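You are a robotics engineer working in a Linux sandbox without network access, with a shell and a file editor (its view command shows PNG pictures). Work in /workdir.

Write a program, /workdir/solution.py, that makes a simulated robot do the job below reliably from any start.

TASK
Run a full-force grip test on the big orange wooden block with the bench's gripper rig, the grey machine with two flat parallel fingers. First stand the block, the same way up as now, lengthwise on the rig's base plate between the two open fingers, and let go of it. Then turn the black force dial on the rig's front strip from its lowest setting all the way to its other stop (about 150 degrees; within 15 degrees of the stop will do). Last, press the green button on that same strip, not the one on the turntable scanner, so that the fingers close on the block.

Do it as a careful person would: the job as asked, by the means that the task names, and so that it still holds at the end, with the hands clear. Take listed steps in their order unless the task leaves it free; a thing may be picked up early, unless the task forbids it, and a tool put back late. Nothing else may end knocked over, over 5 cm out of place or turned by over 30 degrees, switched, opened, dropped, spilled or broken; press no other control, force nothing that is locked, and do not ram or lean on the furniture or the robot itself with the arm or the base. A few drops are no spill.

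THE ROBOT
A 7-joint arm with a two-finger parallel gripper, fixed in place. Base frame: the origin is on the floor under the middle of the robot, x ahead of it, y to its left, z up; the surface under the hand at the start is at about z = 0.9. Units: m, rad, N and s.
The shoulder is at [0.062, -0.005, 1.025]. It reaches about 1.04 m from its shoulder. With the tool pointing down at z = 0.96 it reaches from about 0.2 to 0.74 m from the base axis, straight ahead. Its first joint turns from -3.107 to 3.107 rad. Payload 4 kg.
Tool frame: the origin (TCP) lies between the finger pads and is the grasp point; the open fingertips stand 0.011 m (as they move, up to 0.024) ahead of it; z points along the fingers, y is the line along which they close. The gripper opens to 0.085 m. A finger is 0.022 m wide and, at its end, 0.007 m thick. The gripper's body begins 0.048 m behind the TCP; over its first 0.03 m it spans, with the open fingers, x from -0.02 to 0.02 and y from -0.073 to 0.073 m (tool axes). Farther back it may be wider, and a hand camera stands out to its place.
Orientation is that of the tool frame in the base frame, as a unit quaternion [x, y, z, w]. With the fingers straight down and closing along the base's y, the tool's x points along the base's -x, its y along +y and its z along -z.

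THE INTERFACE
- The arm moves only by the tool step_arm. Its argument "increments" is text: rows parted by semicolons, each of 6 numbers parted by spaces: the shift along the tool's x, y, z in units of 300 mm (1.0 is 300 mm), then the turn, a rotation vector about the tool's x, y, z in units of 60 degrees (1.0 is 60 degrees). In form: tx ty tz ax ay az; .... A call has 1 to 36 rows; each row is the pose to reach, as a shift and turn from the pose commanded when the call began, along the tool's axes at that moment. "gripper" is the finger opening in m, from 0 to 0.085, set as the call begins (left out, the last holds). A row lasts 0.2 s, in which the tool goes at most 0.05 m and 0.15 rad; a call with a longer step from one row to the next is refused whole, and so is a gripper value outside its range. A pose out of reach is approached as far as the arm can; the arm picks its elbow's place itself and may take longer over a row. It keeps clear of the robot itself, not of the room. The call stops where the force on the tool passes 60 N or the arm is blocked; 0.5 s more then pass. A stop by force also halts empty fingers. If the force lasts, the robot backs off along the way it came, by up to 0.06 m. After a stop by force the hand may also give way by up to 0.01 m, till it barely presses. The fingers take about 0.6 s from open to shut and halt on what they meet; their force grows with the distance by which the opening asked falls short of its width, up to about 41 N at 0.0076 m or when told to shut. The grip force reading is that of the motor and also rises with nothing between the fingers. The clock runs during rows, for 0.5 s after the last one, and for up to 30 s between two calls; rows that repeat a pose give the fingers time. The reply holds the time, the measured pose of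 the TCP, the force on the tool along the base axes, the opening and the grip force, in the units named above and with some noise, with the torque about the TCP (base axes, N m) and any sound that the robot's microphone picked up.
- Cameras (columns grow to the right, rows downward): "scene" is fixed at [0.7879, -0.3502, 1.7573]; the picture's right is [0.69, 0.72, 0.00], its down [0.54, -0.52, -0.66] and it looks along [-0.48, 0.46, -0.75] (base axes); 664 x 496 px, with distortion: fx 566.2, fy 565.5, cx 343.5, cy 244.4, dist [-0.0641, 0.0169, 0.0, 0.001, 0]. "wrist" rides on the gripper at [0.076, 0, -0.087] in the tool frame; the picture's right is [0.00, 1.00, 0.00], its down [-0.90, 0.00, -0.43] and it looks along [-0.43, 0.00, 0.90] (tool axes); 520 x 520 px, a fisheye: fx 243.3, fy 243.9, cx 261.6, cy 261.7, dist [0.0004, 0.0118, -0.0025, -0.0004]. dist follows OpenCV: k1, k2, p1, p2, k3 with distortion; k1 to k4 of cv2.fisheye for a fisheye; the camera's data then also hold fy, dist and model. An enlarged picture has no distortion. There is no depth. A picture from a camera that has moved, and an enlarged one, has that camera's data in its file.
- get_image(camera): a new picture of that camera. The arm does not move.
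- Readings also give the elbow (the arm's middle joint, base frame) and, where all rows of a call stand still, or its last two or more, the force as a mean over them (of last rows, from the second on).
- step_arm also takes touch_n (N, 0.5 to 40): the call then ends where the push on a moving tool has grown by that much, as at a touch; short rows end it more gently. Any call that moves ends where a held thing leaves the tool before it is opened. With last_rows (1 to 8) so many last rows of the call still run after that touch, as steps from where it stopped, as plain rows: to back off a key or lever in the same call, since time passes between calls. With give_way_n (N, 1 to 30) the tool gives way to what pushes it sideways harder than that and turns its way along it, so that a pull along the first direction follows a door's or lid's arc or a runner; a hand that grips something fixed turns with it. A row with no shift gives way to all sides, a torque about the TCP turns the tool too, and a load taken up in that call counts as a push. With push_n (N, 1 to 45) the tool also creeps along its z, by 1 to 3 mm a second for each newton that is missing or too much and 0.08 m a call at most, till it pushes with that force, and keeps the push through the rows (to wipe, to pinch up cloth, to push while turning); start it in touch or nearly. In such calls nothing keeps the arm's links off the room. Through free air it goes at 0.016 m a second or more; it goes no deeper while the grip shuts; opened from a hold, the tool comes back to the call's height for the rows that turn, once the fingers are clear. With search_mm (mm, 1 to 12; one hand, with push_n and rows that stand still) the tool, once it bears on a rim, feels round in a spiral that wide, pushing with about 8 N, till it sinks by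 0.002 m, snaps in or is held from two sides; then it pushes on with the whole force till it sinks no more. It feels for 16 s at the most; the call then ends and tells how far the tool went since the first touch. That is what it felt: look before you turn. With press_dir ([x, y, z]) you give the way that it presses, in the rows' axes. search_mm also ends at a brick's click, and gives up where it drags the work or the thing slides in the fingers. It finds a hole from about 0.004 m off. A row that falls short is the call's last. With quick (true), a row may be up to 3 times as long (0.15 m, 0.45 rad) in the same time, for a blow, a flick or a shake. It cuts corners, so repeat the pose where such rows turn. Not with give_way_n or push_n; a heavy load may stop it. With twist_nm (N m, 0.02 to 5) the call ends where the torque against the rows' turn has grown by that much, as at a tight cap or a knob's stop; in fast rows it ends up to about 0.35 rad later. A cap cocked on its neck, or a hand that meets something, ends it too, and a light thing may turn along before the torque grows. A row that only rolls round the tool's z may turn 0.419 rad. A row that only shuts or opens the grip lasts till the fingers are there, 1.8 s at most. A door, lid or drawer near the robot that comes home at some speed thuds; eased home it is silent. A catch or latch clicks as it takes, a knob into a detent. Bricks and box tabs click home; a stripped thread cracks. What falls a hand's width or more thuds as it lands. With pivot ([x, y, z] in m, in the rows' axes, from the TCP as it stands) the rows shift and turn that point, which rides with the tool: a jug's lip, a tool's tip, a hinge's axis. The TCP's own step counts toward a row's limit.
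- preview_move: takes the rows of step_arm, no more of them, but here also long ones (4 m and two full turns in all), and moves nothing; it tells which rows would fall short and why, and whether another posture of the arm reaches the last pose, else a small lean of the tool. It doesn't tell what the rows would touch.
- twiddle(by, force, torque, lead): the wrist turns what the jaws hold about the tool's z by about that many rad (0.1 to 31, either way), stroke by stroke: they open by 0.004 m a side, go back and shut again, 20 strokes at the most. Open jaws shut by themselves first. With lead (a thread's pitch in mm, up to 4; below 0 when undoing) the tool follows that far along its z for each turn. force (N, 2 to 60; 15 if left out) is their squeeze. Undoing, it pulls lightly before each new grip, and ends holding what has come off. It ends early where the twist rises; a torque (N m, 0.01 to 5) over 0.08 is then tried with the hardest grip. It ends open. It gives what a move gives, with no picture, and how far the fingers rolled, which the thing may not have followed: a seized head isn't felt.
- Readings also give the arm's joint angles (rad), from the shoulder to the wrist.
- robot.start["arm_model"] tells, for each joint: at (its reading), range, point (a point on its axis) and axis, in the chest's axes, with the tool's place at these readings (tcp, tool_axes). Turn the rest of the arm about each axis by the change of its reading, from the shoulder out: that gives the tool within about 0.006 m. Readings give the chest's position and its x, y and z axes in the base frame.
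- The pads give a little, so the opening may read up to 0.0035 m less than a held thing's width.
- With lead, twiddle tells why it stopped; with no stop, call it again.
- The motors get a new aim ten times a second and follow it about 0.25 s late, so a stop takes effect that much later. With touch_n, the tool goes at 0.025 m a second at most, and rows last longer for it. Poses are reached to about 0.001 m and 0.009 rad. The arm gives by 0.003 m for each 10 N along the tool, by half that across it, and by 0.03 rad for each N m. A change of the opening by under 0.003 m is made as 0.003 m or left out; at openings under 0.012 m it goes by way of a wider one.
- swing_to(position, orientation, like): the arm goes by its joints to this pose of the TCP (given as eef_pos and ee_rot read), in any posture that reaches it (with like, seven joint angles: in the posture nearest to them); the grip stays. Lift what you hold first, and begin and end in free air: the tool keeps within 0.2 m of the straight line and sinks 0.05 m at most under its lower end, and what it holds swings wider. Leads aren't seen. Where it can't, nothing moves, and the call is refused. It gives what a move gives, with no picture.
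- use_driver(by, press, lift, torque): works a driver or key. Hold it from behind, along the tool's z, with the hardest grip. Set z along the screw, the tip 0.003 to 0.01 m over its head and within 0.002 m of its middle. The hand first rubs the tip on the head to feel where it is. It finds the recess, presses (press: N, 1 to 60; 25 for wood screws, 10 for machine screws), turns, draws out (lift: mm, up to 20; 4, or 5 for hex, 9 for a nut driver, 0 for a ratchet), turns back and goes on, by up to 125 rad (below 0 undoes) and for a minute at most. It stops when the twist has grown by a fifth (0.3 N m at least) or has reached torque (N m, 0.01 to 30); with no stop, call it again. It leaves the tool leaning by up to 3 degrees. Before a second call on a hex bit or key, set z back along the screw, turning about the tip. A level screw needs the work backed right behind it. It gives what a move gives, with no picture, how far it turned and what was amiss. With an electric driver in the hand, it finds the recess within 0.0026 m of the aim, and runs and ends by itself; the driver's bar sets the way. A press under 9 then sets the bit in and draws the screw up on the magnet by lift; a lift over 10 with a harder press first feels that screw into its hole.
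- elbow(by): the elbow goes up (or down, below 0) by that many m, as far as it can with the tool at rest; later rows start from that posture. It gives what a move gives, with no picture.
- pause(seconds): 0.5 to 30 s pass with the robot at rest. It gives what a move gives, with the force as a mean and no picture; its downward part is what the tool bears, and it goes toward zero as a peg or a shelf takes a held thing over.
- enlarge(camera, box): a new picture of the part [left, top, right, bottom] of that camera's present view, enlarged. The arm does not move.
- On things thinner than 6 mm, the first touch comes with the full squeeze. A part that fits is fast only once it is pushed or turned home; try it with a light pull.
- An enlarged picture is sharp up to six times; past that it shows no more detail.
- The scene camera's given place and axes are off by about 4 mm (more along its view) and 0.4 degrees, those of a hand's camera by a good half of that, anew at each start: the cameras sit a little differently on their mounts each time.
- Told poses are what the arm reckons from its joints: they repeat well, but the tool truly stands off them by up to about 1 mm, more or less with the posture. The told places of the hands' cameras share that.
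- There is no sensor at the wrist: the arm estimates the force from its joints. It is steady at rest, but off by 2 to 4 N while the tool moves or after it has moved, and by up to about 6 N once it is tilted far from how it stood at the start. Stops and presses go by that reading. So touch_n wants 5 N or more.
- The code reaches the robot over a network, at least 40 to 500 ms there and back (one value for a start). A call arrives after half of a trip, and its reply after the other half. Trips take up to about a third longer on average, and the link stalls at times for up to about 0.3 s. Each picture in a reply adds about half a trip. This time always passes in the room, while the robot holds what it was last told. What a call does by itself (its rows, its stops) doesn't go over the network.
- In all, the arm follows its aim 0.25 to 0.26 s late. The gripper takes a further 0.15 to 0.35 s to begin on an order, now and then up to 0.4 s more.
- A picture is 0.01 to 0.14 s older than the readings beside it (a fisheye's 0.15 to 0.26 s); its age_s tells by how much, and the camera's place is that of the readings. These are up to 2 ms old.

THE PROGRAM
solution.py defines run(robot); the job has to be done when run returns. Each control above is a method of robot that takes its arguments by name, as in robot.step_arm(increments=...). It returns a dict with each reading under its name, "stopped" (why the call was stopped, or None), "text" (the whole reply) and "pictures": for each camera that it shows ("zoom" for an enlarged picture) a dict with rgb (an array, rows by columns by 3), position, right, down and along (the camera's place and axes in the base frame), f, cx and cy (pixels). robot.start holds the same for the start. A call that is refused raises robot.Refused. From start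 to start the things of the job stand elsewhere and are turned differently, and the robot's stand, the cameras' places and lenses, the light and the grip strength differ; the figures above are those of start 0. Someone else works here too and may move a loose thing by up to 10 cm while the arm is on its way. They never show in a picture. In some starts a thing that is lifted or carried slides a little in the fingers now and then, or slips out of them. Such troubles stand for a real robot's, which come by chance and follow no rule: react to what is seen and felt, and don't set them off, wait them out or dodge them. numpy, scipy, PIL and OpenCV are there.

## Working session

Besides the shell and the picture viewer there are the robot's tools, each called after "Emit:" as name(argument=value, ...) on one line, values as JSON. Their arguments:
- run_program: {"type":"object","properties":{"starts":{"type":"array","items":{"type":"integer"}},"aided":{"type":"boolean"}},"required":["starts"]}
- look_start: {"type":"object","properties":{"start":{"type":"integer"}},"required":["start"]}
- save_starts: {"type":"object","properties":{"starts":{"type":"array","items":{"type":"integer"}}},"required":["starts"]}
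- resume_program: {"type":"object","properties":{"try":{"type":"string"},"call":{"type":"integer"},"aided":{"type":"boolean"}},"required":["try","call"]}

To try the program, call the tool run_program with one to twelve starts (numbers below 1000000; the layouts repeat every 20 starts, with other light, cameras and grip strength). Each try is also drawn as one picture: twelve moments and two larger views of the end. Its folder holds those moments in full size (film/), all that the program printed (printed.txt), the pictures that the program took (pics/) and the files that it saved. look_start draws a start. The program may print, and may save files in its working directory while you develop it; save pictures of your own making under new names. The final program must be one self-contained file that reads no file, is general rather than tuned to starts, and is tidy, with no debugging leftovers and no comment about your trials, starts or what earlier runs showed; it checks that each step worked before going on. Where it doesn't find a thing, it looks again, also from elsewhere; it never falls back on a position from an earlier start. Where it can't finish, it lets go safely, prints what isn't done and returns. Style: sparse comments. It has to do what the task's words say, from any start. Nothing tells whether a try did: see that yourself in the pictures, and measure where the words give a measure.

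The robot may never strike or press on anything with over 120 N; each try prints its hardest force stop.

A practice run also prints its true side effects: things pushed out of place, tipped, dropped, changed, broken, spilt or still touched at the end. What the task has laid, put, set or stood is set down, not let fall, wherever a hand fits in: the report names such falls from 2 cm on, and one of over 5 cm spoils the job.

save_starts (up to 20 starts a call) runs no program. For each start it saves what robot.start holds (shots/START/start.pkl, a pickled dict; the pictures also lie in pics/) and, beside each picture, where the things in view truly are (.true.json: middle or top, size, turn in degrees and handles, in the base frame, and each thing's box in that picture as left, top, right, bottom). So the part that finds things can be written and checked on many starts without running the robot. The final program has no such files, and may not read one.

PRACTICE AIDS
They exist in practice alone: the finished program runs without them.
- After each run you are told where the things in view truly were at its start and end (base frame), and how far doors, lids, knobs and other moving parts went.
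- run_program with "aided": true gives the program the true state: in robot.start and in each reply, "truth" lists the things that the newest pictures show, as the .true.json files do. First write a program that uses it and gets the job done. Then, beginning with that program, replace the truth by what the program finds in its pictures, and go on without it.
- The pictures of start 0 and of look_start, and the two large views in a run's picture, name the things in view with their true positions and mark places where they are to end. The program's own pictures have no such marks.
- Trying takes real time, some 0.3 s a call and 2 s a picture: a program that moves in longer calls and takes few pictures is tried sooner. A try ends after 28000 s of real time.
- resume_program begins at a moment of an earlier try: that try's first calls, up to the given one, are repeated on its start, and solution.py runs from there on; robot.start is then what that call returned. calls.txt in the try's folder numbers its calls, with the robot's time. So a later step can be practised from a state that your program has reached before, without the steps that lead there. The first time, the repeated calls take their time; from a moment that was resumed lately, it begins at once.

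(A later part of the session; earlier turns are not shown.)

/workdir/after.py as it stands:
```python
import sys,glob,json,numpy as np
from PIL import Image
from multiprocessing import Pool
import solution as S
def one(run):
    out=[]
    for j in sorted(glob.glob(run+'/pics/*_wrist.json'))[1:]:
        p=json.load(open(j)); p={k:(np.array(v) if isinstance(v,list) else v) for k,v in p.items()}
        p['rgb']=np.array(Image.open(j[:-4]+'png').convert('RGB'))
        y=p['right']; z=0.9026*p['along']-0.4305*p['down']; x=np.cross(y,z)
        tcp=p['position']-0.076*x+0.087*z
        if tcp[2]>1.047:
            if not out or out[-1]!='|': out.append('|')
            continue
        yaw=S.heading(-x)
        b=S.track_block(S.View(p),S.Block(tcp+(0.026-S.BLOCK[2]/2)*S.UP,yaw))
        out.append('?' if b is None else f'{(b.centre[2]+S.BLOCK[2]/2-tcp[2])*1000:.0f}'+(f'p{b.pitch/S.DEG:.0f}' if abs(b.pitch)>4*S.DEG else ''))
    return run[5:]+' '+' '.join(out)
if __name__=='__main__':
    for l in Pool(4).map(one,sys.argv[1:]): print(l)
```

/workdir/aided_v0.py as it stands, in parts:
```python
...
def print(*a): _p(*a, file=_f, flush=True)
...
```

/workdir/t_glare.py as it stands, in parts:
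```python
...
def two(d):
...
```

Emit:
run_program(starts=[60014,60016,62000,62010,61015,62014,60004,63019,63005,62018,62019,61003])

```text
start 60014: the program ran to its end; ended at 152 s after 92 calls; force stops 0; side effects: none; picture: runs/031_start60014/film.png
truly, at the start (base frame, m): wooden block middle [0.527, 0.046, 0.946], turned 95.0 degrees; gripper test bed top [0.576, 0.32, 0.912], turned 180.0 degrees; grip force dial middle [0.461, 0.23, 0.945], turned to -75.0 degrees (shut -75.0, open 75.0); close button middle [0.471, 0.435, 0.936], slid to -0.0 (shut 0.0, open 0.004); gripper finger middle [0.608, 0.257, 0.947], slid to 0.0 (shut 0.0, open 0.05); open button middle [0.471, 0.37, 0.936], slid to -0.0 (shut 0.0, open 0.004); scanner turntable middle [0.721, -0.06, 0.952], turned to 0.0 degrees (shut 0.0, open 360.0)
truly, at the end (base frame, m): wooden block middle [0.576, 0.32, 0.959], turned 180.0 degrees; grip force dial middle [0.461, 0.23, 0.945], turned to 73.8 degrees (shut -75.0, open 75.0); close button middle [0.471, 0.435, 0.936], slid to -0.0 (shut 0.0, open 0.004); open button middle [0.471, 0.37, 0.936], slid to -0.0 (shut 0.0, open 0.004); gripper finger middle [0.608, 0.358, 0.947], slid to 0.0245 (shut 0.0, open 0.05); gripper finger middle [0.608, 0.281, 0.947], slid to 0.0245 (shut 0.0, open 0.05)
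truly, parts that move: grip force dial turns from -75 (shut) to 75 (open) degrees: -75 at the start, -75 to 73.8 on the way, 73.8 at the end; close button slides from 0 (shut) to 4 (open) mm: -0 at the start, -0 to 3.5 on the way, -0 at the end; gripper finger slides from 0 (shut) to 50 (open) mm: 0 at the start, 0 to 24.5 on the way, 24.5 at the end; open button slides from 0 (shut) to 4 (open) mm: -0 at the start, -0 to -0 on the way, -0 at the end; scanner turntable turns from 0 (shut) to 360 (open) degrees: 0 at the start, 0 to 0 on the way, 0 at the end; scan button slides from 0 (shut) to 4 (open) mm: -0 at the start, -0 to -0 on the way, -0 at the end
Done: the block is in the rig, the dial is at its stop and the fingers are closed.

start 60016: the program ran to its end; ended at 142 s after 78 calls; force stops 0; side effects: none; picture: runs/031_start60016/film.png
truly, at the start (base frame, m): wooden block middle [0.413, -0.169, 0.946], turned 79.0 degrees; gripper test bed top [0.526, 0.27, 0.912], turned 180.0 degrees; grip force dial middle [0.411, 0.18, 0.945], turned to -75.0 degrees (shut -75.0, open 75.0); close button middle [0.421, 0.385, 0.936], slid to -0.0 (shut 0.0, open 0.004); gripper finger middle [0.558, 0.207, 0.947], slid to 0.0 (shut 0.0, open 0.05); open button middle [0.421, 0.32, 0.936], slid to -0.0 (shut 0.0, open 0.004); scan button middle [0.541, -0.195, 0.951], slid to -0.0 (shut 0.0, open 0.004); gripper finger middle [0.558, 0.333, 0.947], slid to 0.0 (shut 0.0, open 0.05); scanner turntable middle [0.671, -0.11, 0.952], turned to 0.0 degrees (shut 0.0, open 360.0)
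truly, at the end (base frame, m): wooden block middle [0.525, 0.27, 0.959], turned 180.0 degrees; grip force dial middle [0.411, 0.18, 0.945], turned to 73.7 degrees (shut -75.0, open 75.0); close button middle [0.421, 0.385, 0.936], slid to -0.0 (shut 0.0, open 0.004); open button middle [0.421, 0.32, 0.936], slid to -0.0 (shut 0.0, open 0.004); gripper finger middle [0.558, 0.308, 0.947], slid to 0.0245 (shut 0.0, open 0.05); gripper finger middle [0.558, 0.231, 0.947], slid to 0.0245 (shut 0.0, open 0.05)
truly, parts that move: grip force dial turns from -75 (shut) to 75 (open) degrees: -75 at the start, -75 to 73.7 on the way, 73.7 at the end; close button slides from 0 (shut) to 4 (open) mm: -0 at the start, -0 to 3.7 on the way, -0 at the end; gripper finger slides from 0 (shut) to 50 (open) mm: 0 at the start, 0 to 24.5 on the way, 24.5 at the end; open button slides from 0 (shut) to 4 (open) mm: -0 at the start, -0 to -0 on the way, -0 at the end; scan button slides from 0 (shut) to 4 (open) mm: -0 at the start, -0 to -0 on the way, -0 at the end; scanner turntable turns from 0 (shut) to 360 (open) degrees: 0 at the start, 0 to 0 on the way, 0 at the end
Done: the block is in the rig, the dial is at its stop and the fingers are closed.

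start 62000: the program ran to its end; ended at 151 s after 80 calls; force stops 0; side effects: none; picture: runs/031_start62000/film.png
truly, at the start (base frame, m): wooden block middle [0.488, -0.159, 0.946], turned -103.0 degrees; gripper test bed top [0.576, 0.32, 0.912], turned 180.0 degrees; grip force dial middle [0.461, 0.23, 0.945], turned to -75.0 degrees (shut -75.0, open 75.0); close button middle [0.471, 0.435, 0.936], slid to -0.0 (shut 0.0, open 0.004); open button middle [0.471, 0.37, 0.936], slid to -0.0 (shut 0.0, open 0.004)
truly, at the end (base frame, m): wooden block middle [0.575, 0.32, 0.959], turned 0.0 degrees; grip force dial middle [0.461, 0.23, 0.945], turned to 75.0 degrees (shut -75.0, open 75.0); close button middle [0.471, 0.435, 0.936], slid to -0.0 (shut 0.0, open 0.004); open button middle [0.471, 0.37, 0.936], slid to -0.0 (shut 0.0, open 0.004); gripper finger middle [0.608, 0.281, 0.947], slid to 0.0245 (shut 0.0, open 0.05); gripper finger middle [0.608, 0.358, 0.947], slid to 0.0245 (shut 0.0, open 0.05)
truly, parts that move: grip force dial turns from -75 (shut) to 75 (open) degrees: -75 at the start, -75 to 75 on the way, 75 at the end; close button slides from 0 (shut) to 4 (open) mm: -0 at the start, -0 to 3.5 on the way, -0 at the end; open button slides from 0 (shut) to 4 (open) mm: -0 at the start, -0 to -0 on the way, -0 at the end; gripper finger slides from 0 (shut) to 50 (open) mm: 0 at the start, 0 to 24.5 on the way, 24.5 at the end; scan button slides from 0 (shut) to 4 (open) mm: -0 at the start, -0 to -0 on the way, -0 at the end; scanner turntable turns from 0 (shut) to 360 (open) degrees: 0 at the start, 0 to 0 on the way, 0 at the end; sprung charger contacts slides from 0 (shut) to 2 (open) mm: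 -0 at the start, -0 to -0 on the way, -0 at the end
Done: the block is in the rig, the dial is at its stop and the fingers are closed.

start 62010: the program ran to its end; ended at 186 s after 117 calls; force stops 0; side effects: none; picture: runs/031_start62010/film.png
truly, at the start (base frame, m): wooden block middle [0.562, 0.003, 0.946], turned 76.0 degrees; gripper test bed top [0.626, 0.32, 0.912], turned 180.0 degrees; grip force dial middle [0.511, 0.23, 0.945], turned to -75.0 degrees (shut -75.0, open 75.0); close button middle [0.521, 0.435, 0.936], slid to -0.0 (shut 0.0, open 0.004); scan button middle [0.641, -0.145, 0.951], slid to -0.0 (shut 0.0, open 0.004)
truly, at the end (base frame, m): wooden block middle [0.625, 0.32, 0.959], turned 180.0 degrees; grip force dial middle [0.511, 0.23, 0.945], turned to 73.8 degrees (shut -75.0, open 75.0); close button middle [0.521, 0.435, 0.936], slid to -0.0 (shut 0.0, open 0.004); open button middle [0.521, 0.37, 0.936], slid to -0.0 (shut 0.0, open 0.004); gripper finger middle [0.658, 0.281, 0.947], slid to 0.0245 (shut 0.0, open 0.05); gripper finger middle [0.658, 0.358, 0.947], slid to 0.0245 (shut 0.0, open 0.05); left workbench drawer middle [0.602, 0.029, 0.776], slid to 0.0 (shut 0.0, open 0.465)
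truly, parts that move: grip force dial turns from -75 (shut) to 75 (open) degrees: -75 at the start, -75 to 73.8 on the way, 73.8 at the end; close button slides from 0 (shut) to 4 (open) mm: -0 at the start, -0 to 3.4 on the way, -0 at the end; scan button slides from 0 (shut) to 4 (open) mm: -0 at the start, -0 to -0 on the way, -0 at the end; open button slides from 0 (shut) to 4 (open) mm: -0 at the start, -0 to -0 on the way, -0 at the end; gripper finger slides from 0 (shut) to 50 (open) mm: 0 at the start, 0 to 24.5 on the way, 24.5 at the end; left workbench drawer slides from 0 (shut) to 465 (open) mm: 0 at the start, 0 to 0 on the way, 0 at the end; scanner turntable turns from 0 (shut) to 360 (open) degrees: 0 at the start, 0 to 0 on the way, 0 at the end
Done: the block is in the rig, the dial is at its stop and the fingers are closed.

start 61015: the program ran to its end; ended at 146 s after 102 calls; force stops 0; side effects: none; picture: runs/031_start61015/film.png
truly, at the start (base frame, m): wooden block middle [0.604, 0.081, 0.946], turned -159.0 degrees; gripper test bed top [0.626, 0.32, 0.912], turned 180.0 degrees; grip force dial middle [0.511, 0.23, 0.945], turned to -75.0 degrees (shut -75.0, open 75.0); close button middle [0.521, 0.435, 0.936], slid to -0.0 (shut 0.0, open 0.004); open button middle [0.521, 0.37, 0.936], slid to -0.0 (shut 0.0, open 0.004)
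truly, at the end (base frame, m): wooden block middle [0.626, 0.32, 0.959], turned 0.0 degrees; grip force dial middle [0.511, 0.23, 0.945], turned to 74.1 degrees (shut -75.0, open 75.0); close button middle [0.521, 0.435, 0.936], slid to -0.0 (shut 0.0, open 0.004); open button middle [0.521, 0.37, 0.936], slid to -0.0 (shut 0.0, open 0.004); gripper finger middle [0.658, 0.281, 0.947], slid to 0.0245 (shut 0.0, open 0.05); gripper finger middle [0.658, 0.358, 0.947], slid to 0.0245 (shut 0.0, open 0.05)
truly, parts that move: grip force dial turns from -75 (shut) to 75 (open) degrees: -75 at the start, -75 to 74.1 on the way, 74.1 at the end; close button slides from 0 (shut) to 4 (open) mm: -0 at the start, -0 to 3.4 on the way, -0 at the end; open button slides from 0 (shut) to 4 (open) mm: -0 at the start, -0 to -0 on the way, -0 at the end; gripper finger slides from 0 (shut) to 50 (open) mm: 0 at the start, 0 to 24.5 on the way, 24.5 at the end; scanner turntable turns from 0 (shut) to 360 (open) degrees: 0 at the start, 0 to 0 on the way, 0 at the end; scan button slides from 0 (shut) to 4 (open) mm: -0 at the start, -0 to -0 on the way, -0 at the end
Done: the block is in the rig, the dial is at its stop and the fingers are closed.

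start 62014: the program ran to its end; ended at 114 s after 73 calls; force stops 0; side effects: none; picture: runs/031_start62014/film.png
truly, at the start (base frame, m): wooden block middle [0.527, 0.046, 0.946], turned 95.0 degrees; gripper test bed top [0.576, 0.32, 0.912], turned 180.0 degrees; grip force dial middle [0.461, 0.23, 0.945], turned to -75.0 degrees (shut -75.0, open 75.0); close button middle [0.471, 0.435, 0.936], slid to -0.0 (shut 0.0, open 0.004); scan button middle [0.591, -0.145, 0.951], slid to -0.0 (shut 0.0, open 0.004); scanner turntable middle [0.721, -0.06, 0.952], turned to 0.0 degrees (shut 0.0, open 360.0); gripper finger middle [0.608, 0.257, 0.947], slid to 0.0 (shut 0.0, open 0.05); battery pack middle [0.711, -0.213, 0.945], turned -94.0 degrees
truly, at the end (base frame, m): wooden block middle [0.576, 0.32, 0.958], turned 180.0 degrees; grip force dial middle [0.461, 0.23, 0.945], turned to 73.9 degrees (shut -75.0, open 75.0); close button middle [0.471, 0.435, 0.936], slid to -0.0 (shut 0.0, open 0.004); open button middle [0.471, 0.37, 0.936], slid to -0.0 (shut 0.0, open 0.004); gripper finger middle [0.608, 0.281, 0.947], slid to 0.0245 (shut 0.0, open 0.05); gripper finger middle [0.608, 0.358, 0.947], slid to 0.0245 (shut 0.0, open 0.05)
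truly, parts that move: grip force dial turns from -75 (shut) to 75 (open) degrees: -75 at the start, -75 to 73.9 on the way, 73.9 at the end; close button slides from 0 (shut) to 4 (open) mm: -0 at the start, -0 to 3.5 on the way, -0 at the end; scan button slides from 0 (shut) to 4 (open) mm: -0 at the start, -0 to -0 on the way, -0 at the end; scanner turntable turns from 0 (shut) to 360 (open) degrees: 0 at the start, 0 to 0 on the way, 0 at the end; gripper finger slides from 0 (shut) to 50 (open) mm: 0 at the start, 0 to 24.5 on the way, 24.5 at the end; open button slides from 0 (shut) to 4 (open) mm: -0 at the start, -0 to -0 on the way, -0 at the end
Done: the block is in the rig, the dial is at its stop and the fingers are closed.

start 60004: the program ran to its end; ended at 134 s after 76 calls; force stops 0; side effects: none; picture: runs/031_start60004/film.png
truly, at the start (base frame, m): wooden block middle [0.47, -0.12, 0.946], turned 127.0 degrees; gripper test bed top [0.576, 0.32, 0.912], turned 180.0 degrees; grip force dial middle [0.461, 0.23, 0.945], turned to -75.0 degrees (shut -75.0, open 75.0); close button middle [0.471, 0.435, 0.936], slid to -0.0 (shut 0.0, open 0.004); open button middle [0.471, 0.37, 0.936], slid to -0.0 (shut 0.0, open 0.004); gripper finger middle [0.608, 0.257, 0.947], slid to 0.0 (shut 0.0, open 0.05); gripper finger middle [0.608, 0.383, 0.947], slid to 0.0 (shut 0.0, open 0.05); scan button middle [0.591, -0.145, 0.951], slid to -0.0 (shut 0.0, open 0.004)
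truly, at the end (base frame, m): wooden block middle [0.575, 0.32, 0.959], turned 180.0 degrees; grip force dial middle [0.461, 0.23, 0.945], turned to 74.4 degrees (shut -75.0, open 75.0); close button middle [0.471, 0.435, 0.936], slid to -0.0 (shut 0.0, open 0.004); open button middle [0.471, 0.37, 0.936], slid to -0.0 (shut 0.0, open 0.004); gripper finger middle [0.608, 0.281, 0.947], slid to 0.0245 (shut 0.0, open 0.05); gripper finger middle [0.608, 0.358, 0.947], slid to 0.0245 (shut 0.0, open 0.05)
truly, parts that move: grip force dial turns from -75 (shut) to 75 (open) degrees: -75 at the start, -75 to 74.4 on the way, 74.4 at the end; close button slides from 0 (shut) to 4 (open) mm: -0 at the start, -0 to 3.6 on the way, -0 at the end; open button slides from 0 (shut) to 4 (open) mm: -0 at the start, -0 to -0 on the way, -0 at the end; gripper finger slides from 0 (shut) to 50 (open) mm: 0 at the start, 0 to 24.5 on the way, 24.5 at the end; scan button slides from 0 (shut) to 4 (open) mm: -0 at the start, -0 to -0 on the way, -0 at the end; scanner turntable turns from 0 (shut) to 360 (open) degrees: 0 at the start, 0 to 0 on the way, 0 at the end
Done: the block is in the rig, the dial is at its stop and the fingers are closed.

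start 63019: the program ran to its end; ended at 123 s after 75 calls; force stops 0; side effects: none; picture: runs/031_start63019/film.png
truly, at the start (base frame, m): wooden block middle [0.529, -0.056, 0.946], turned 85.0 degrees; gripper test bed top [0.576, 0.32, 0.912], turned 180.0 degrees; grip force dial middle [0.461, 0.23, 0.945], turned to -75.0 degrees (shut -75.0, open 75.0); close button middle [0.471, 0.435, 0.936], slid to -0.0 (shut 0.0, open 0.004); gripper finger middle [0.608, 0.257, 0.947], slid to 0.0 (shut 0.0, open 0.05); open button middle [0.471, 0.37, 0.936], slid to -0.0 (shut 0.0, open 0.004); scan button middle [0.591, -0.145, 0.951], slid to -0.0 (shut 0.0, open 0.004)
truly, at the end (base frame, m): wooden block middle [0.575, 0.32, 0.959], turned 180.0 degrees; grip force dial middle [0.461, 0.23, 0.945], turned to 73.8 degrees (shut -75.0, open 75.0); close button middle [0.471, 0.435, 0.936], slid to -0.0 (shut 0.0, open 0.004); open button middle [0.471, 0.37, 0.936], slid to -0.0 (shut 0.0, open 0.004); gripper finger middle [0.608, 0.358, 0.947], slid to 0.0245 (shut 0.0, open 0.05); gripper finger middle [0.608, 0.281, 0.947], slid to 0.0245 (shut 0.0, open 0.05)
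truly, parts that move: grip force dial turns from -75 (shut) to 75 (open) degrees: -75 at the start, -75 to 73.8 on the way, 73.8 at the end; close button slides from 0 (shut) to 4 (open) mm: -0 at the start, -0 to 3.5 on the way, -0 at the end; gripper finger slides from 0 (shut) to 50 (open) mm: 0 at the start, 0 to 24.5 on the way, 24.5 at the end; open button slides from 0 (shut) to 4 (open) mm: -0 at the start, -0 to -0 on the way, -0 at the end; scan button slides from 0 (shut) to 4 (open) mm: -0 at the start, -0 to -0 on the way, -0 at the end; scanner turntable turns from 0 (shut) to 360 (open) degrees: 0 at the start, 0 to 0 on the way, 0 at the end
Done: the block is in the rig, the dial is at its stop and the fingers are closed.

start 63005: the program ran to its end; ended at 115 s after 76 calls; force stops 0; side effects: none; picture: runs/031_start63005/film.png
truly, at the start (base frame, m): wooden block middle [0.421, -0.081, 0.946], turned -72.0 degrees; gripper test bed top [0.526, 0.32, 0.912], turned 180.0 degrees; grip force dial middle [0.411, 0.23, 0.945], turned to -75.0 degrees (shut -75.0, open 75.0); close button middle [0.421, 0.435, 0.936], slid to -0.0 (shut 0.0, open 0.004); gripper finger middle [0.558, 0.257, 0.947], slid to 0.0 (shut 0.0, open 0.05); open button middle [0.421, 0.37, 0.936], slid to -0.0 (shut 0.0, open 0.004); gripper finger middle [0.558, 0.383, 0.947], slid to 0.0 (shut 0.0, open 0.05); scan button middle [0.541, -0.145, 0.951], slid to -0.0 (shut 0.0, open 0.004)
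truly, at the end (base frame, m): wooden block middle [0.525, 0.32, 0.958], turned 0.0 degrees; grip force dial middle [0.411, 0.23, 0.945], turned to 75.0 degrees (shut -75.0, open 75.0); close button middle [0.421, 0.435, 0.936], slid to -0.0 (shut 0.0, open 0.004); open button middle [0.421, 0.37, 0.936], slid to -0.0 (shut 0.0, open 0.004); gripper finger middle [0.558, 0.358, 0.947], slid to 0.0245 (shut 0.0, open 0.05); gripper finger middle [0.558, 0.281, 0.947], slid to 0.0245 (shut 0.0, open 0.05)
truly, parts that move: grip force dial turns from -75 (shut) to 75 (open) degrees: -75 at the start, -75 to 75 on the way, 75 at the end; close button slides from 0 (shut) to 4 (open) mm: -0 at the start, -0 to 3.5 on the way, -0 at the end; gripper finger slides from 0 (shut) to 50 (open) mm: 0 at the start, 0 to 24.5 on the way, 24.5 at the end; open button slides from 0 (shut) to 4 (open) mm: -0 at the start, -0 to -0 on the way, -0 at the end; scan button slides from 0 (shut) to 4 (open) mm: -0 at the start, -0 to -0 on the way, -0 at the end; scanner turntable turns from 0 (shut) to 360 (open) degrees: 0 at the start, 0 to 0 on the way, 0 at the end
Done: the block is in the rig, the dial is at its stop and the fingers are closed.

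start 62018: the program ran to its end; ended at 116 s after 71 calls; force stops 0; side effects: none; picture: runs/031_start62018/film.png
truly, at the start (base frame, m): wooden block middle [0.512, 0.145, 0.946], turned 23.0 degrees; gripper test bed top [0.576, 0.37, 0.912], turned 180.0 degrees; grip force dial middle [0.461, 0.28, 0.945], turned to -75.0 degrees (shut -75.0, open 75.0); close button middle [0.471, 0.485, 0.936], slid to -0.0 (shut 0.0, open 0.004); scan button middle [0.591, -0.095, 0.951], slid to -0.0 (shut 0.0, open 0.004); scanner turntable middle [0.721, -0.01, 0.952], turned to 0.0 degrees (shut 0.0, open 360.0); gripper finger middle [0.608, 0.307, 0.947], slid to 0.0 (shut 0.0, open 0.05); left workbench drawer middle [0.552, 0.079, 0.776], slid to 0.0 (shut 0.0, open 0.465); battery pack middle [0.711, -0.152, 0.945], turned -93.0 degrees
truly, at the end (base frame, m): wooden block middle [0.575, 0.37, 0.959], turned 180.0 degrees; grip force dial middle [0.461, 0.28, 0.945], turned to 75.0 degrees (shut -75.0, open 75.0); close button middle [0.471, 0.485, 0.936], slid to -0.0 (shut 0.0, open 0.004); open button middle [0.471, 0.42, 0.936], slid to -0.0 (shut 0.0, open 0.004); gripper finger middle [0.608, 0.408, 0.947], slid to 0.0245 (shut 0.0, open 0.05); gripper finger middle [0.608, 0.331, 0.947], slid to 0.0245 (shut 0.0, open 0.05); left workbench drawer middle [0.552, 0.079, 0.776], slid to 0.0 (shut 0.0, open 0.465)
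truly, parts that move: grip force dial turns from -75 (shut) to 75 (open) degrees: -75 at the start, -75 to 75 on the way, 75 at the end; close button slides from 0 (shut) to 4 (open) mm: -0 at the start, -0 to 3.4 on the way, -0 at the end; scan button slides from 0 (shut) to 4 (open) mm: -0 at the start, -0 to -0 on the way, -0 at the end; scanner turntable turns from 0 (shut) to 360 (open) degrees: 0 at the start, 0 to 0 on the way, 0 at the end; gripper finger slides from 0 (shut) to 50 (open) mm: 0 at the start, 0 to 24.5 on the way, 24.5 at the end; left workbench drawer slides from 0 (shut) to 465 (open) mm: 0 at the start, 0 to 0 on the way, 0 at the end; open button slides from 0 (shut) to 4 (open) mm: -0 at the start, -0 to -0 on the way, -0 at the end
Done: the block is in the rig, the dial is at its stop and the fingers are closed.

start 62019: the program ran to its end; ended at 126 s after 75 calls; force stops 0; side effects: none; picture: runs/031_start62019/film.png
truly, at the start (base frame, m): wooden block middle [0.529, -0.056, 0.946], turned 85.0 degrees; gripper test bed top [0.576, 0.32, 0.912], turned 180.0 degrees; grip force dial middle [0.461, 0.23, 0.945], turned to -75.0 degrees (shut -75.0, open 75.0); close button middle [0.471, 0.435, 0.936], slid to -0.0 (shut 0.0, open 0.004); open button middle [0.471, 0.37, 0.936], slid to -0.0 (shut 0.0, open 0.004); gripper finger middle [0.608, 0.383, 0.947], slid to 0.0 (shut 0.0, open 0.05); gripper finger middle [0.608, 0.257, 0.947], slid to 0.0 (shut 0.0, open 0.05)
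truly, at the end (base frame, m): wooden block middle [0.575, 0.32, 0.959], turned 180.0 degrees; grip force dial middle [0.461, 0.23, 0.945], turned to 75.0 degrees (shut -75.0, open 75.0); close button middle [0.471, 0.435, 0.936], slid to -0.0 (shut 0.0, open 0.004); open button middle [0.471, 0.37, 0.936], slid to -0.0 (shut 0.0, open 0.004); gripper finger middle [0.608, 0.281, 0.947], slid to 0.0245 (shut 0.0, open 0.05); gripper finger middle [0.608, 0.358, 0.947], slid to 0.0245 (shut 0.0, open 0.05)
truly, parts that move: grip force dial turns from -75 (shut) to 75 (open) degrees: -75 at the start, -75 to 75 on the way, 75 at the end; close button slides from 0 (shut) to 4 (open) mm: -0 at the start, -0 to 3.5 on the way, -0 at the end; open button slides from 0 (shut) to 4 (open) mm: -0 at the start, -0 to -0 on the way, -0 at the end; gripper finger slides from 0 (shut) to 50 (open) mm: 0 at the start, 0 to 24.5 on the way, 24.5 at the end; scan button slides from 0 (shut) to 4 (open) mm: -0 at the start, -0 to -0 on the way, -0 at the end; scanner turntable turns from 0 (shut) to 360 (open) degrees: 0 at the start, 0 to 0 on the way, 0 at the end
Done: the block is in the rig, the dial is at its stop and the fingers are closed.

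start 61003: the program ran to its end; ended at 121 s after 76 calls; force stops 0; side effects: none; picture: runs/031_start61003/film.png
truly, at the start (base frame, m): wooden block middle [0.447, -0.067, 0.946], turned 14.0 degrees; gripper test bed top [0.576, 0.32, 0.912], turned 180.0 degrees; grip force dial middle [0.461, 0.23, 0.945], turned to -75.0 degrees (shut -75.0, open 75.0); close button middle [0.471, 0.435, 0.936], slid to -0.0 (shut 0.0, open 0.004); open button middle [0.471, 0.37, 0.936], slid to -0.0 (shut 0.0, open 0.004)
truly, at the end (base frame, m): wooden block middle [0.575, 0.32, 0.959], turned 180.0 degrees; grip force dial middle [0.461, 0.23, 0.945], turned to 74.4 degrees (shut -75.0, open 75.0); close button middle [0.471, 0.435, 0.936], slid to -0.0 (shut 0.0, open 0.004); open button middle [0.471, 0.37, 0.936], slid to -0.0 (shut 0.0, open 0.004); gripper finger middle [0.608, 0.358, 0.947], slid to 0.0245 (shut 0.0, open 0.05); gripper finger middle [0.608, 0.281, 0.947], slid to 0.0245 (shut 0.0, open 0.05)
truly, parts that move: grip force dial turns from -75 (shut) to 75 (open) degrees: -75 at the start, -75 to 74.4 on the way, 74.4 at the end; close button slides from 0 (shut) to 4 (open) mm: -0 at the start, -0 to 3.6 on the way, -0 at the end; open button slides from 0 (shut) to 4 (open) mm: -0 at the start, -0 to -0 on the way, -0 at the end; gripper finger slides from 0 (shut) to 50 (open) mm: 0 at the start, 0 to 24.5 on the way, 24.5 at the end; scan button slides from 0 (shut) to 4 (open) mm: -0 at the start, -0 to -0 on the way, -0 at the end; scanner turntable turns from 0 (shut) to 360 (open) degrees: 0 at the start, 0 to 0 on the way, 0 at the end
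Done: the block is in the rig, the dial is at its stop and the fingers are closed.
```

Emit:
run_program(starts=[770001,770002,770006,770007,770008,770009,770011,770012,770013,770017])

```text
start 770001: the program ran to its end; ended at 130 s after 78 calls; force stops 0; side effects: none; picture: runs/032_start770001/film.png
truly, at the start (base frame, m): wooden block middle [0.456, -0.163, 0.946], turned -62.0 degrees; gripper test bed top [0.526, 0.32, 0.912], turned 180.0 degrees; grip force dial middle [0.411, 0.23, 0.945], turned to -75.0 degrees (shut -75.0, open 75.0); close button middle [0.421, 0.435, 0.936], slid to -0.0 (shut 0.0, open 0.004); open button middle [0.421, 0.37, 0.936], slid to -0.0 (shut 0.0, open 0.004); gripper finger middle [0.558, 0.257, 0.947], slid to 0.0 (shut 0.0, open 0.05); gripper finger middle [0.558, 0.383, 0.947], slid to 0.0 (shut 0.0, open 0.05)
truly, at the end (base frame, m): wooden block middle [0.525, 0.32, 0.959], turned 0.0 degrees; grip force dial middle [0.411, 0.23, 0.945], turned to 75.0 degrees (shut -75.0, open 75.0); close button middle [0.421, 0.435, 0.936], slid to -0.0 (shut 0.0, open 0.004); open button middle [0.421, 0.37, 0.936], slid to -0.0 (shut 0.0, open 0.004); gripper finger middle [0.558, 0.281, 0.947], slid to 0.0245 (shut 0.0, open 0.05); gripper finger middle [0.558, 0.358, 0.947], slid to 0.0245 (shut 0.0, open 0.05)
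truly, parts that move: grip force dial turns from -75 (shut) to 75 (open) degrees: -75 at the start, -75 to 75 on the way, 75 at the end; close button slides from 0 (shut) to 4 (open) mm: -0 at the start, -0 to 3.4 on the way, -0 at the end; open button slides from 0 (shut) to 4 (open) mm: -0 at the start, -0 to -0 on the way, -0 at the end; gripper finger slides from 0 (shut) to 50 (open) mm: 0 at the start, 0 to 24.5 on the way, 24.5 at the end; scan button slides from 0 (shut) to 4 (open) mm: -0 at the start, -0 to -0 on the way, -0 at the end; scanner turntable turns from 0 (shut) to 360 (open) degrees: 0 at the start, 0 to 0 on the way, 0 at the end
Done: the block is in the rig, the dial is at its stop and the fingers are closed.

start 770002: the program ran to its end; ended at 165 s after 96 calls; force stops 0; side effects: none; picture: runs/032_start770002/film.png
truly, at the start (base frame, m): wooden block middle [0.526, -0.097, 0.946], turned 150.0 degrees; gripper test bed top [0.626, 0.27, 0.912], turned 180.0 degrees; grip force dial middle [0.511, 0.18, 0.945], turned to -75.0 degrees (shut -75.0, open 75.0); close button middle [0.521, 0.385, 0.936], slid to -0.0 (shut 0.0, open 0.004); open button middle [0.521, 0.32, 0.936], slid to -0.0 (shut 0.0, open 0.004); gripper finger middle [0.658, 0.207, 0.947], slid to 0.0 (shut 0.0, open 0.05)
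truly, at the end (base frame, m): wooden block middle [0.625, 0.27, 0.959], turned 180.0 degrees; grip force dial middle [0.511, 0.18, 0.945], turned to 75.0 degrees (shut -75.0, open 75.0); close button middle [0.521, 0.385, 0.936], slid to -0.0 (shut 0.0, open 0.004); open button middle [0.521, 0.32, 0.936], slid to -0.0 (shut 0.0, open 0.004); gripper finger middle [0.658, 0.308, 0.947], slid to 0.0245 (shut 0.0, open 0.05); gripper finger middle [0.658, 0.231, 0.947], slid to 0.0245 (shut 0.0, open 0.05); left workbench drawer middle [0.602, -0.021, 0.776], slid to 0.0 (shut 0.0, open 0.465)
truly, parts that move: grip force dial turns from -75 (shut) to 75 (open) degrees: -75 at the start, -75 to 75 on the way, 75 at the end; close button slides from 0 (shut) to 4 (open) mm: -0 at the start, -0 to 3.5 on the way, -0 at the end; open button slides from 0 (shut) to 4 (open) mm: -0 at the start, -0 to -0 on the way, -0 at the end; gripper finger slides from 0 (shut) to 50 (open) mm: 0 at the start, 0 to 24.5 on the way, 24.5 at the end; left workbench drawer slides from 0 (shut) to 465 (open) mm: 0 at the start, 0 to 0 on the way, 0 at the end; scan button slides from 0 (shut) to 4 (open) mm: -0 at the start, -0 to -0 on the way, -0 at the end; scanner turntable turns from 0 (shut) to 360 (open) degrees: 0 at the start, 0 to 0 on the way, 0 at the end
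Done: the block is in the rig, the dial is at its stop and the fingers are closed.

start 770006: the program ran to its end; ended at 137 s after 71 calls; force stops 0; side effects: none; picture: runs/032_start770006/film.png
truly, at the start (base frame, m): wooden block middle [0.485, 0.048, 0.946], turned 4.0 degrees; gripper test bed top [0.576, 0.27, 0.912], turned 180.0 degrees; grip force dial middle [0.461, 0.18, 0.945], turned to -75.0 degrees (shut -75.0, open 75.0); close button middle [0.471, 0.385, 0.936], slid to -0.0 (shut 0.0, open 0.004); open button middle [0.471, 0.32, 0.936], slid to -0.0 (shut 0.0, open 0.004); gripper finger middle [0.608, 0.207, 0.947], slid to 0.0 (shut 0.0, open 0.05); gripper finger middle [0.608, 0.333, 0.947], slid to 0.0 (shut 0.0, open 0.05)
truly, at the end (base frame, m): wooden block middle [0.575, 0.27, 0.959], turned 0.0 degrees; grip force dial middle [0.461, 0.18, 0.945], turned to 75.0 degrees (shut -75.0, open 75.0); close button middle [0.471, 0.385, 0.936], slid to -0.0 (shut 0.0, open 0.004); open button middle [0.471, 0.32, 0.936], slid to -0.0 (shut 0.0, open 0.004); gripper finger middle [0.608, 0.231, 0.947], slid to 0.0245 (shut 0.0, open 0.05); gripper finger middle [0.608, 0.308, 0.947], slid to 0.0245 (shut 0.0, open 0.05)
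truly, parts that move: grip force dial turns from -75 (shut) to 75 (open) degrees: -75 at the start, -75 to 75 on the way, 75 at the end; close button slides from 0 (shut) to 4 (open) mm: -0 at the start, -0 to 3.5 on the way, -0 at the end; open button slides from 0 (shut) to 4 (open) mm: -0 at the start, -0 to -0 on the way, -0 at the end; gripper finger slides from 0 (shut) to 50 (open) mm: 0 at the start, 0 to 24.5 on the way, 24.5 at the end; scan button slides from 0 (shut) to 4 (open) mm: -0 at the start, -0 to -0 on the way, -0 at the end; scanner turntable turns from 0 (shut) to 360 (open) degrees: 0 at the start, 0 to 0 on the way, 0 at the end
Done: the block is in the rig, the dial is at its stop and the fingers are closed.

start 770007: the program ran to its end; ended at 128 s after 71 calls; force stops 0; side effects: none; picture: runs/032_start770007/film.png
truly, at the start (base frame, m): wooden block middle [0.454, -0.015, 0.946], turned 56.0 degrees; gripper test bed top [0.526, 0.27, 0.912], turned 180.0 degrees; grip force dial middle [0.411, 0.18, 0.945], turned to -75.0 degrees (shut -75.0, open 75.0); close button middle [0.421, 0.385, 0.936], slid to -0.0 (shut 0.0, open 0.004); scan button middle [0.541, -0.195, 0.951], slid to -0.0 (shut 0.0, open 0.004); scanner turntable middle [0.671, -0.11, 0.952], turned to 0.0 degrees (shut 0.0, open 360.0); gripper finger middle [0.558, 0.207, 0.947], slid to 0.0 (shut 0.0, open 0.05)
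truly, at the end (base frame, m): wooden block middle [0.527, 0.27, 0.959], turned 180.0 degrees; grip force dial middle [0.411, 0.18, 0.945], turned to 75.0 degrees (shut -75.0, open 75.0); close button middle [0.421, 0.385, 0.936], slid to -0.0 (shut 0.0, open 0.004); open button middle [0.421, 0.32, 0.936], slid to -0.0 (shut 0.0, open 0.004); gripper finger middle [0.558, 0.231, 0.947], slid to 0.0245 (shut 0.0, open 0.05); gripper finger middle [0.558, 0.308, 0.947], slid to 0.0245 (shut 0.0, open 0.05)
truly, parts that move: grip force dial turns from -75 (shut) to 75 (open) degrees: -75 at the start, -75 to 75 on the way, 75 at the end; close button slides from 0 (shut) to 4 (open) mm: -0 at the start, -0 to 3.6 on the way, -0 at the end; scan button slides from 0 (shut) to 4 (open) mm: -0 at the start, -0 to -0 on the way, -0 at the end; scanner turntable turns from 0 (shut) to 360 (open) degrees: 0 at the start, 0 to 0 on the way, 0 at the end; gripper finger slides from 0 (shut) to 50 (open) mm: 0 at the start, 0 to 24.5 on the way, 24.5 at the end; open button slides from 0 (shut) to 4 (open) mm: -0 at the start, -0 to -0 on the way, -0 at the end
Done: the block is in the rig, the dial is at its stop and the fingers are closed.

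start 770008: the program ran to its end; ended at 125 s after 77 calls; force stops 0; side effects: none; picture: runs/032_start770008/film.png
truly, at the start (base frame, m): wooden block middle [0.542, -0.045, 0.946], turned -11.0 degrees; gripper test bed top [0.626, 0.32, 0.912], turned 180.0 degrees; grip force dial middle [0.511, 0.23, 0.945], turned to -75.0 degrees (shut -75.0, open 75.0); close button middle [0.521, 0.435, 0.936], slid to -0.0 (shut 0.0, open 0.004); scan button middle [0.641, -0.145, 0.951], slid to -0.0 (shut 0.0, open 0.004); gripper finger middle [0.658, 0.257, 0.947], slid to 0.0 (shut 0.0, open 0.05)
truly, at the end (base frame, m): wooden block middle [0.626, 0.32, 0.959], turned 0.0 degrees; grip force dial middle [0.511, 0.23, 0.945], turned to 73.9 degrees (shut -75.0, open 75.0); close button middle [0.521, 0.435, 0.936], slid to -0.0 (shut 0.0, open 0.004); open button middle [0.521, 0.37, 0.936], slid to -0.0 (shut 0.0, open 0.004); gripper finger middle [0.658, 0.281, 0.947], slid to 0.0245 (shut 0.0, open 0.05); gripper finger middle [0.658, 0.358, 0.947], slid to 0.0245 (shut 0.0, open 0.05); left workbench drawer middle [0.602, 0.029, 0.776], slid to 0.0 (shut 0.0, open 0.465)
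truly, parts that move: grip force dial turns from -75 (shut) to 75 (open) degrees: -75 at the start, -75 to 73.9 on the way, 73.9 at the end; close button slides from 0 (shut) to 4 (open) mm: -0 at the start, -0 to 3.4 on the way, -0 at the end; scan button slides from 0 (shut) to 4 (open) mm: -0 at the start, -0 to -0 on the way, -0 at the end; gripper finger slides from 0 (shut) to 50 (open) mm: 0 at the start, 0 to 24.5 on the way, 24.5 at the end; open button slides from 0 (shut) to 4 (open) mm: -0 at the start, -0 to -0 on the way, -0 at the end; left workbench drawer slides from 0 (shut) to 465 (open) mm: 0 at the start, 0 to 0 on the way, 0 at the end; scanner turntable turns from 0 (shut) to 360 (open) degrees: 0 at the start, 0 to 0 on the way, 0 at the end
Done: the block is in the rig, the dial is at its stop and the fingers are closed.

start 770009: the program ran to its end; ended at 132 s after 73 calls; force stops 0; side effects: none; picture: runs/032_start770009/film.png
truly, at the start (base frame, m): wooden block middle [0.554, -0.1, 0.946], turned -116.0 degrees; gripper test bed top [0.626, 0.27, 0.912], turned 180.0 degrees; grip force dial middle [0.511, 0.18, 0.945], turned to -75.0 degrees (shut -75.0, open 75.0); close button middle [0.521, 0.385, 0.936], slid to -0.0 (shut 0.0, open 0.004); open button middle [0.521, 0.32, 0.936], slid to -0.0 (shut 0.0, open 0.004)
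truly, at the end (base frame, m): wooden block middle [0.625, 0.27, 0.959], turned 0.0 degrees; grip force dial middle [0.511, 0.18, 0.945], turned to 73.7 degrees (shut -75.0, open 75.0); close button middle [0.521, 0.385, 0.936], slid to -0.0 (shut 0.0, open 0.004); open button middle [0.521, 0.32, 0.936], slid to -0.0 (shut 0.0, open 0.004); gripper finger middle [0.658, 0.231, 0.947], slid to 0.0245 (shut 0.0, open 0.05); gripper finger middle [0.658, 0.308, 0.947], slid to 0.0245 (shut 0.0, open 0.05)
truly, parts that move: grip force dial turns from -75 (shut) to 75 (open) degrees: -75 at the start, -75 to 73.7 on the way, 73.7 at the end; close button slides from 0 (shut) to 4 (open) mm: -0 at the start, -0 to 3.4 on the way, -0 at the end; open button slides from 0 (shut) to 4 (open) mm: -0 at the start, -0 to -0 on the way, -0 at the end; gripper finger slides from 0 (shut) to 50 (open) mm: 0 at the start, 0 to 24.5 on the way, 24.5 at the end; scan button slides from 0 (shut) to 4 (open) mm: -0 at the start, -0 to -0 on the way, -0 at the end; scanner turntable turns from 0 (shut) to 360 (open) degrees: 0 at the start, 0 to 0 on the way, 0 at the end
Done: the block is in the rig, the dial is at its stop and the fingers are closed.

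start 770011: the program ran to its end; ended at 115 s after 75 calls; force stops 0; side effects: none; picture: runs/032_start770011/film.png
truly, at the start (base frame, m): wooden block middle [0.394, -0.032, 0.946], turned -46.0 degrees; gripper test bed top [0.526, 0.32, 0.912], turned 180.0 degrees; grip force dial middle [0.411, 0.23, 0.945], turned to -75.0 degrees (shut -75.0, open 75.0); close button middle [0.421, 0.435, 0.936], slid to -0.0 (shut 0.0, open 0.004); gripper finger middle [0.558, 0.257, 0.947], slid to 0.0 (shut 0.0, open 0.05); scan button middle [0.541, -0.145, 0.951], slid to -0.0 (shut 0.0, open 0.004); open button middle [0.421, 0.37, 0.936], slid to -0.0 (shut 0.0, open 0.004); scanner turntable middle [0.671, -0.06, 0.952], turned to 0.0 degrees (shut 0.0, open 360.0); gripper finger middle [0.558, 0.383, 0.947], slid to 0.0 (shut 0.0, open 0.05)
truly, at the end (base frame, m): wooden block middle [0.525, 0.32, 0.959], turned 0.0 degrees; grip force dial middle [0.411, 0.23, 0.945], turned to 74.4 degrees (shut -75.0, open 75.0); close button middle [0.421, 0.435, 0.936], slid to -0.0 (shut 0.0, open 0.004); open button middle [0.421, 0.37, 0.936], slid to -0.0 (shut 0.0, open 0.004); gripper finger middle [0.558, 0.281, 0.947], slid to 0.0245 (shut 0.0, open 0.05); gripper finger middle [0.558, 0.358, 0.947], slid to 0.0245 (shut 0.0, open 0.05)
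truly, parts that move: grip force dial turns from -75 (shut) to 75 (open) degrees: -75 at the start, -75 to 74.4 on the way, 74.4 at the end; close button slides from 0 (shut) to 4 (open) mm: -0 at the start, -0 to 3.5 on the way, -0 at the end; gripper finger slides from 0 (shut) to 50 (open) mm: 0 at the start, 0 to 24.5 on the way, 24.5 at the end; scan button slides from 0 (shut) to 4 (open) mm: -0 at the start, -0 to -0 on the way, -0 at the end; open button slides from 0 (shut) to 4 (open) mm: -0 at the start, -0 to -0 on the way, -0 at the end; scanner turntable turns from 0 (shut) to 360 (open) degrees: 0 at the start, 0 to 0 on the way, 0 at the end
Done: the block is in the rig, the dial is at its stop and the fingers are closed.

start 770012: the program ran to its end; ended at 139 s after 80 calls; force stops 0; side effects: none; picture: runs/032_start770012/film.png
truly, at the start (base frame, m): wooden block middle [0.453, -0.092, 0.946], turned 11.0 degrees; gripper test bed top [0.576, 0.37, 0.912], turned 180.0 degrees; grip force dial middle [0.461, 0.28, 0.945], turned to -75.0 degrees (shut -75.0, open 75.0); close button middle [0.471, 0.485, 0.936], slid to -0.0 (shut 0.0, open 0.004); scan button middle [0.591, -0.095, 0.951], slid to -0.0 (shut 0.0, open 0.004); gripper finger middle [0.608, 0.307, 0.947], slid to 0.0 (shut 0.0, open 0.05); open button middle [0.471, 0.42, 0.936], slid to -0.0 (shut 0.0, open 0.004); scanner turntable middle [0.721, -0.01, 0.952], turned to 0.0 degrees (shut 0.0, open 360.0)
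truly, at the end (base frame, m): wooden block middle [0.575, 0.37, 0.959], turned 180.0 degrees; grip force dial middle [0.461, 0.28, 0.945], turned to 73.9 degrees (shut -75.0, open 75.0); close button middle [0.471, 0.485, 0.936], slid to -0.0 (shut 0.0, open 0.004); open button middle [0.471, 0.42, 0.936], slid to -0.0 (shut 0.0, open 0.004); gripper finger middle [0.608, 0.408, 0.947], slid to 0.0245 (shut 0.0, open 0.05); gripper finger middle [0.608, 0.331, 0.947], slid to 0.0245 (shut 0.0, open 0.05)
truly, parts that move: grip force dial turns from -75 (shut) to 75 (open) degrees: -75 at the start, -75 to 73.9 on the way, 73.9 at the end; close button slides from 0 (shut) to 4 (open) mm: -0 at the start, -0 to 3.5 on the way, -0 at the end; scan button slides from 0 (shut) to 4 (open) mm: -0 at the start, -0 to -0 on the way, -0 at the end; gripper finger slides from 0 (shut) to 50 (open) mm: 0 at the start, 0 to 24.5 on the way, 24.5 at the end; open button slides from 0 (shut) to 4 (open) mm: -0 at the start, -0 to -0 on the way, -0 at the end; scanner turntable turns from 0 (shut) to 360 (open) degrees: 0 at the start, 0 to 0 on the way, 0 at the end
Done: the block is in the rig, the dial is at its stop and the fingers are closed.

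start 770013: the program ran to its end; ended at 140 s after 80 calls; force stops 0; side effects: none; picture: runs/032_start770013/film.png
truly, at the start (base frame, m): wooden block middle [0.494, -0.183, 0.946], turned 45.0 degrees; gripper test bed top [0.576, 0.32, 0.912], turned 180.0 degrees; grip force dial middle [0.461, 0.23, 0.945], turned to -75.0 degrees (shut -75.0, open 75.0); close button middle [0.471, 0.435, 0.936], slid to -0.0 (shut 0.0, open 0.004); open button middle [0.471, 0.37, 0.936], slid to -0.0 (shut 0.0, open 0.004)
truly, at the end (base frame, m): wooden block middle [0.576, 0.32, 0.959], turned 180.0 degrees; grip force dial middle [0.461, 0.23, 0.945], turned to 73.9 degrees (shut -75.0, open 75.0); close button middle [0.471, 0.435, 0.936], slid to -0.0 (shut 0.0, open 0.004); open button middle [0.471, 0.37, 0.936], slid to -0.0 (shut 0.0, open 0.004); gripper finger middle [0.608, 0.281, 0.947], slid to 0.0245 (shut 0.0, open 0.05); gripper finger middle [0.608, 0.358, 0.947], slid to 0.0245 (shut 0.0, open 0.05)
truly, parts that move: grip force dial turns from -75 (shut) to 75 (open) degrees: -75 at the start, -75 to 73.9 on the way, 73.9 at the end; close button slides from 0 (shut) to 4 (open) mm: -0 at the start, -0 to 3.6 on the way, -0 at the end; open button slides from 0 (shut) to 4 (open) mm: -0 at the start, -0 to -0 on the way, -0 at the end; gripper finger slides from 0 (shut) to 50 (open) mm: 0 at the start, 0 to 24.5 on the way, 24.5 at the end; scan button slides from 0 (shut) to 4 (open) mm: -0 at the start, -0 to -0 on the way, -0 at the end; scanner turntable turns from 0 (shut) to 360 (open) degrees: 0 at the start, 0 to 0 on the way, 0 at the end; sprung charger contacts slides from 0 (shut) to 2 (open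) mm: -0 at the start, -0 to -0 on the way, -0 at the end
Done: the block is in the rig, the dial is at its stop and the fingers are closed.

start 770017: the program ran to its end; ended at 142 s after 79 calls; force stops 0; side effects: none; picture: runs/032_start770017/film.png
truly, at the start (base frame, m): wooden block middle [0.508, -0.092, 0.946], turned 163.0 degrees; gripper test bed top [0.626, 0.32, 0.912], turned 180.0 degrees; grip force dial middle [0.511, 0.23, 0.945], turned to -75.0 degrees (shut -75.0, open 75.0); close button middle [0.521, 0.435, 0.936], slid to -0.0 (shut 0.0, open 0.004); open button middle [0.521, 0.37, 0.936], slid to -0.0 (shut 0.0, open 0.004); gripper finger middle [0.658, 0.257, 0.947], slid to 0.0 (shut 0.0, open 0.05); gripper finger middle [0.658, 0.383, 0.947], slid to 0.0 (shut 0.0, open 0.05); scan button middle [0.641, -0.145, 0.951], slid to -0.0 (shut 0.0, open 0.004)
truly, at the end (base frame, m): wooden block middle [0.624, 0.32, 0.958], turned 180.0 degrees; grip force dial middle [0.511, 0.23, 0.945], turned to 75.0 degrees (shut -75.0, open 75.0); close button middle [0.521, 0.435, 0.936], slid to -0.0 (shut 0.0, open 0.004); open button middle [0.521, 0.37, 0.936], slid to -0.0 (shut 0.0, open 0.004); gripper finger middle [0.658, 0.358, 0.947], slid to 0.0245 (shut 0.0, open 0.05); gripper finger middle [0.658, 0.281, 0.947], slid to 0.0245 (shut 0.0, open 0.05)
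truly, parts that move: grip force dial turns from -75 (shut) to 75 (open) degrees: -75 at the start, -75 to 75 on the way, 75 at the end; close button slides from 0 (shut) to 4 (open) mm: -0 at the start, -0 to 3.5 on the way, -0 at the end; open button slides from 0 (shut) to 4 (open) mm: -0 at the start, -0 to -0 on the way, -0 at the end; gripper finger slides from 0 (shut) to 50 (open) mm: 0 at the start, 0 to 24.5 on the way, 24.5 at the end; scan button slides from 0 (shut) to 4 (open) mm: -0 at the start, -0 to -0 on the way, -0 at the end; scanner turntable turns from 0 (shut) to 360 (open) degrees: 0 at the start, 0 to 0 on the way, 0 at the end
Done: the block is in the rig, the dial is at its stop and the fingers are closed.
```

```bash
cd /workdir && export OMP_NUM_THREADS=1; python3 after.py runs/030_* runs/031_* runs/032_*; cmp solution.py solution_v3.py && echo "solution.py = tested v3"; grep -n "open(\|truth\|_log\|import " solution.py; grep -n "#" solution.py
```

```text
030_start52000 | 24 25 25 25 24 29p-6 29p-5 28 29p-6 29p-6 29p-6 29p-6 29p-6 29p-6 29p-6 28p-5 26 30p-5 30p-6 | ? ? |
031_start60004 | 23 26 26 26 26 26 26 26 26 26 25 25 26 25 25 26 26 26 | ? ? |
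031_start60014 | 22 25 25 25 25 -13 -13 | 22 24 25 25 24 24 24 25 24 25 24 24 24 25 25 25 | ? ? |
031_start60016 | 20 22 22 23 23 23 23 23 23 23 23 23 23 23 23 23 24 24 | ? ? |
031_start61003 | 22 23 23 23 23 24 24 24 23 24 24 24 23 23 23 23 24 25 | ? ? |
031_start61015 | ? | 23 24 24 24 24 -17 -17 | 22 25 25 25 25 25 24 25 25 25 25 24 24 24 25 26 -35 -34 | ? ? |
031_start62000 | 26 28 28 28 28 29 29 29 29 29 29 29 29 29 28 28 28 29 30 | ? ? |
031_start62010 | -9 | 30 32 32 32 32 -8 -8 | 30 32 12 12 | 30 32 32 32 32 32 32 36p-6 36p-6 36p-6 36p-6 35p-5 32 32 33 36p-5 -21 -22 | ? ? |
031_start62014 | 21 24 24 24 24 24 24 24 24 24 24 24 24 24 24 25 25 | ? ? |
031_start62018 | 23 26 26 26 26 26 26 27 26 27 26 26 26 26 28 28 | ? ? |
031_start62019 | 23 25 25 25 25 26 26 26 26 26 26 26 26 26 26 26 26 27 | ? ? |
031_start63005 | 28 29 29 29 30 30 30 30 30 29 30 30 30 29 29 30 30 31 | ? ? |
031_start63019 | 20 22 22 22 22 23 23 23 23 23 23 23 23 23 23 23 25 24 | ? ? |
032_start770001 | 24 26 26 26 26 26 26 26 26 26 26 26 26 26 26 26 26 27 | ? ? |
032_start770002 | 29 31 31 31 31 31 -8 -8 | 30 31 31 31 31 31 31 31 31 31 31 31 31 31 32 32 | ? ? |
032_start770006 | 29 32 32 32 32 32 32 32 32 32 32 32 32 32 32 33 | ? ? |
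032_start770007 | 24 25 25 25 25 26 25 25 25 25 25 25 25 25 26 26 | ? ? |
032_start770008 | 24 28 28 28 28 28 28 27 27 27 27 27 27 27 27 28 29 -25 -26 | ? ? |
032_start770009 | 22 25 25 26 26 26 26 26 26 26 26 26 26 25 26 27 26 | ? ? |
032_start770011 | 21 22 22 22 22 22 22 22 23 22 22 22 22 22 22 23 24 | ? ? |
032_start770012 | 24 27 27 27 27 28 27 27 28 27 27 27 27 27 27 27 27 28 28 | ? ? |
032_start770013 | 23 24 25 25 25 25 25 25 25 25 25 25 25 25 25 25 25 26 25 | ? ? |
032_start770017 | 20 22 22 21 21 22 21 21 21 21 21 21 14 15 15 15 15 16 16 -33 -29 | ? ? |
solution.py = tested v3
2:from dataclasses import dataclass
3:from itertools import product
5:import cv2
6:import numpy as np
7:from scipy.ndimage import map_coordinates
8:from scipy.optimize import least_squares
9:from scipy.spatial.transform import Rotation
16:# Rig frame: origin on the base plate between the fingers, x from the front strip to the housing.
250:    # Something dark, such as the hand, may hide the true edge.
450:                # A small difference from the bench's stated height is the camera's mounting error.
530:        # Fingers told to shut would flick the block over if it slipped out.
```

```bash
cd /workdir && export OMP_NUM_THREADS=1; python3 - <<'E'
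from t_glare import *
for d in ('runs/030_start52000','runs/031_start62010'):
    R=two(d); print(d,' '.join(f'{s:.2f}/{p:.0f}' for s,f,p in R))
E
```

```text
runs/030_start52000 0.91/1 0.94/1 0.94/0 0.95/0 0.93/1 1.00/-0 0.99/1 0.99/0 0.99/0 0.99/0 0.99/0 0.99/0 0.99/0 0.99/0 0.99/0 0.99/0 0.99/0 0.94/-0 0.93/-0
runs/031_start62010 0.97/1 0.97/1 0.91/0 0.92/0 0.93/0 0.92/0 0.97/0 0.97/0 0.99/0 0.99/0 1.00/0 0.99/0 0.99/0 0.99/0 1.00/1 1.00/1 0.99/1 0.99/-0 0.99/1 0.99/0 0.99/0 0.99/1 0.99/0 0.99/0 0.99/1 0.99/0 0.99/-0 0.99/-0 0.99/-1 0.99/-1
```

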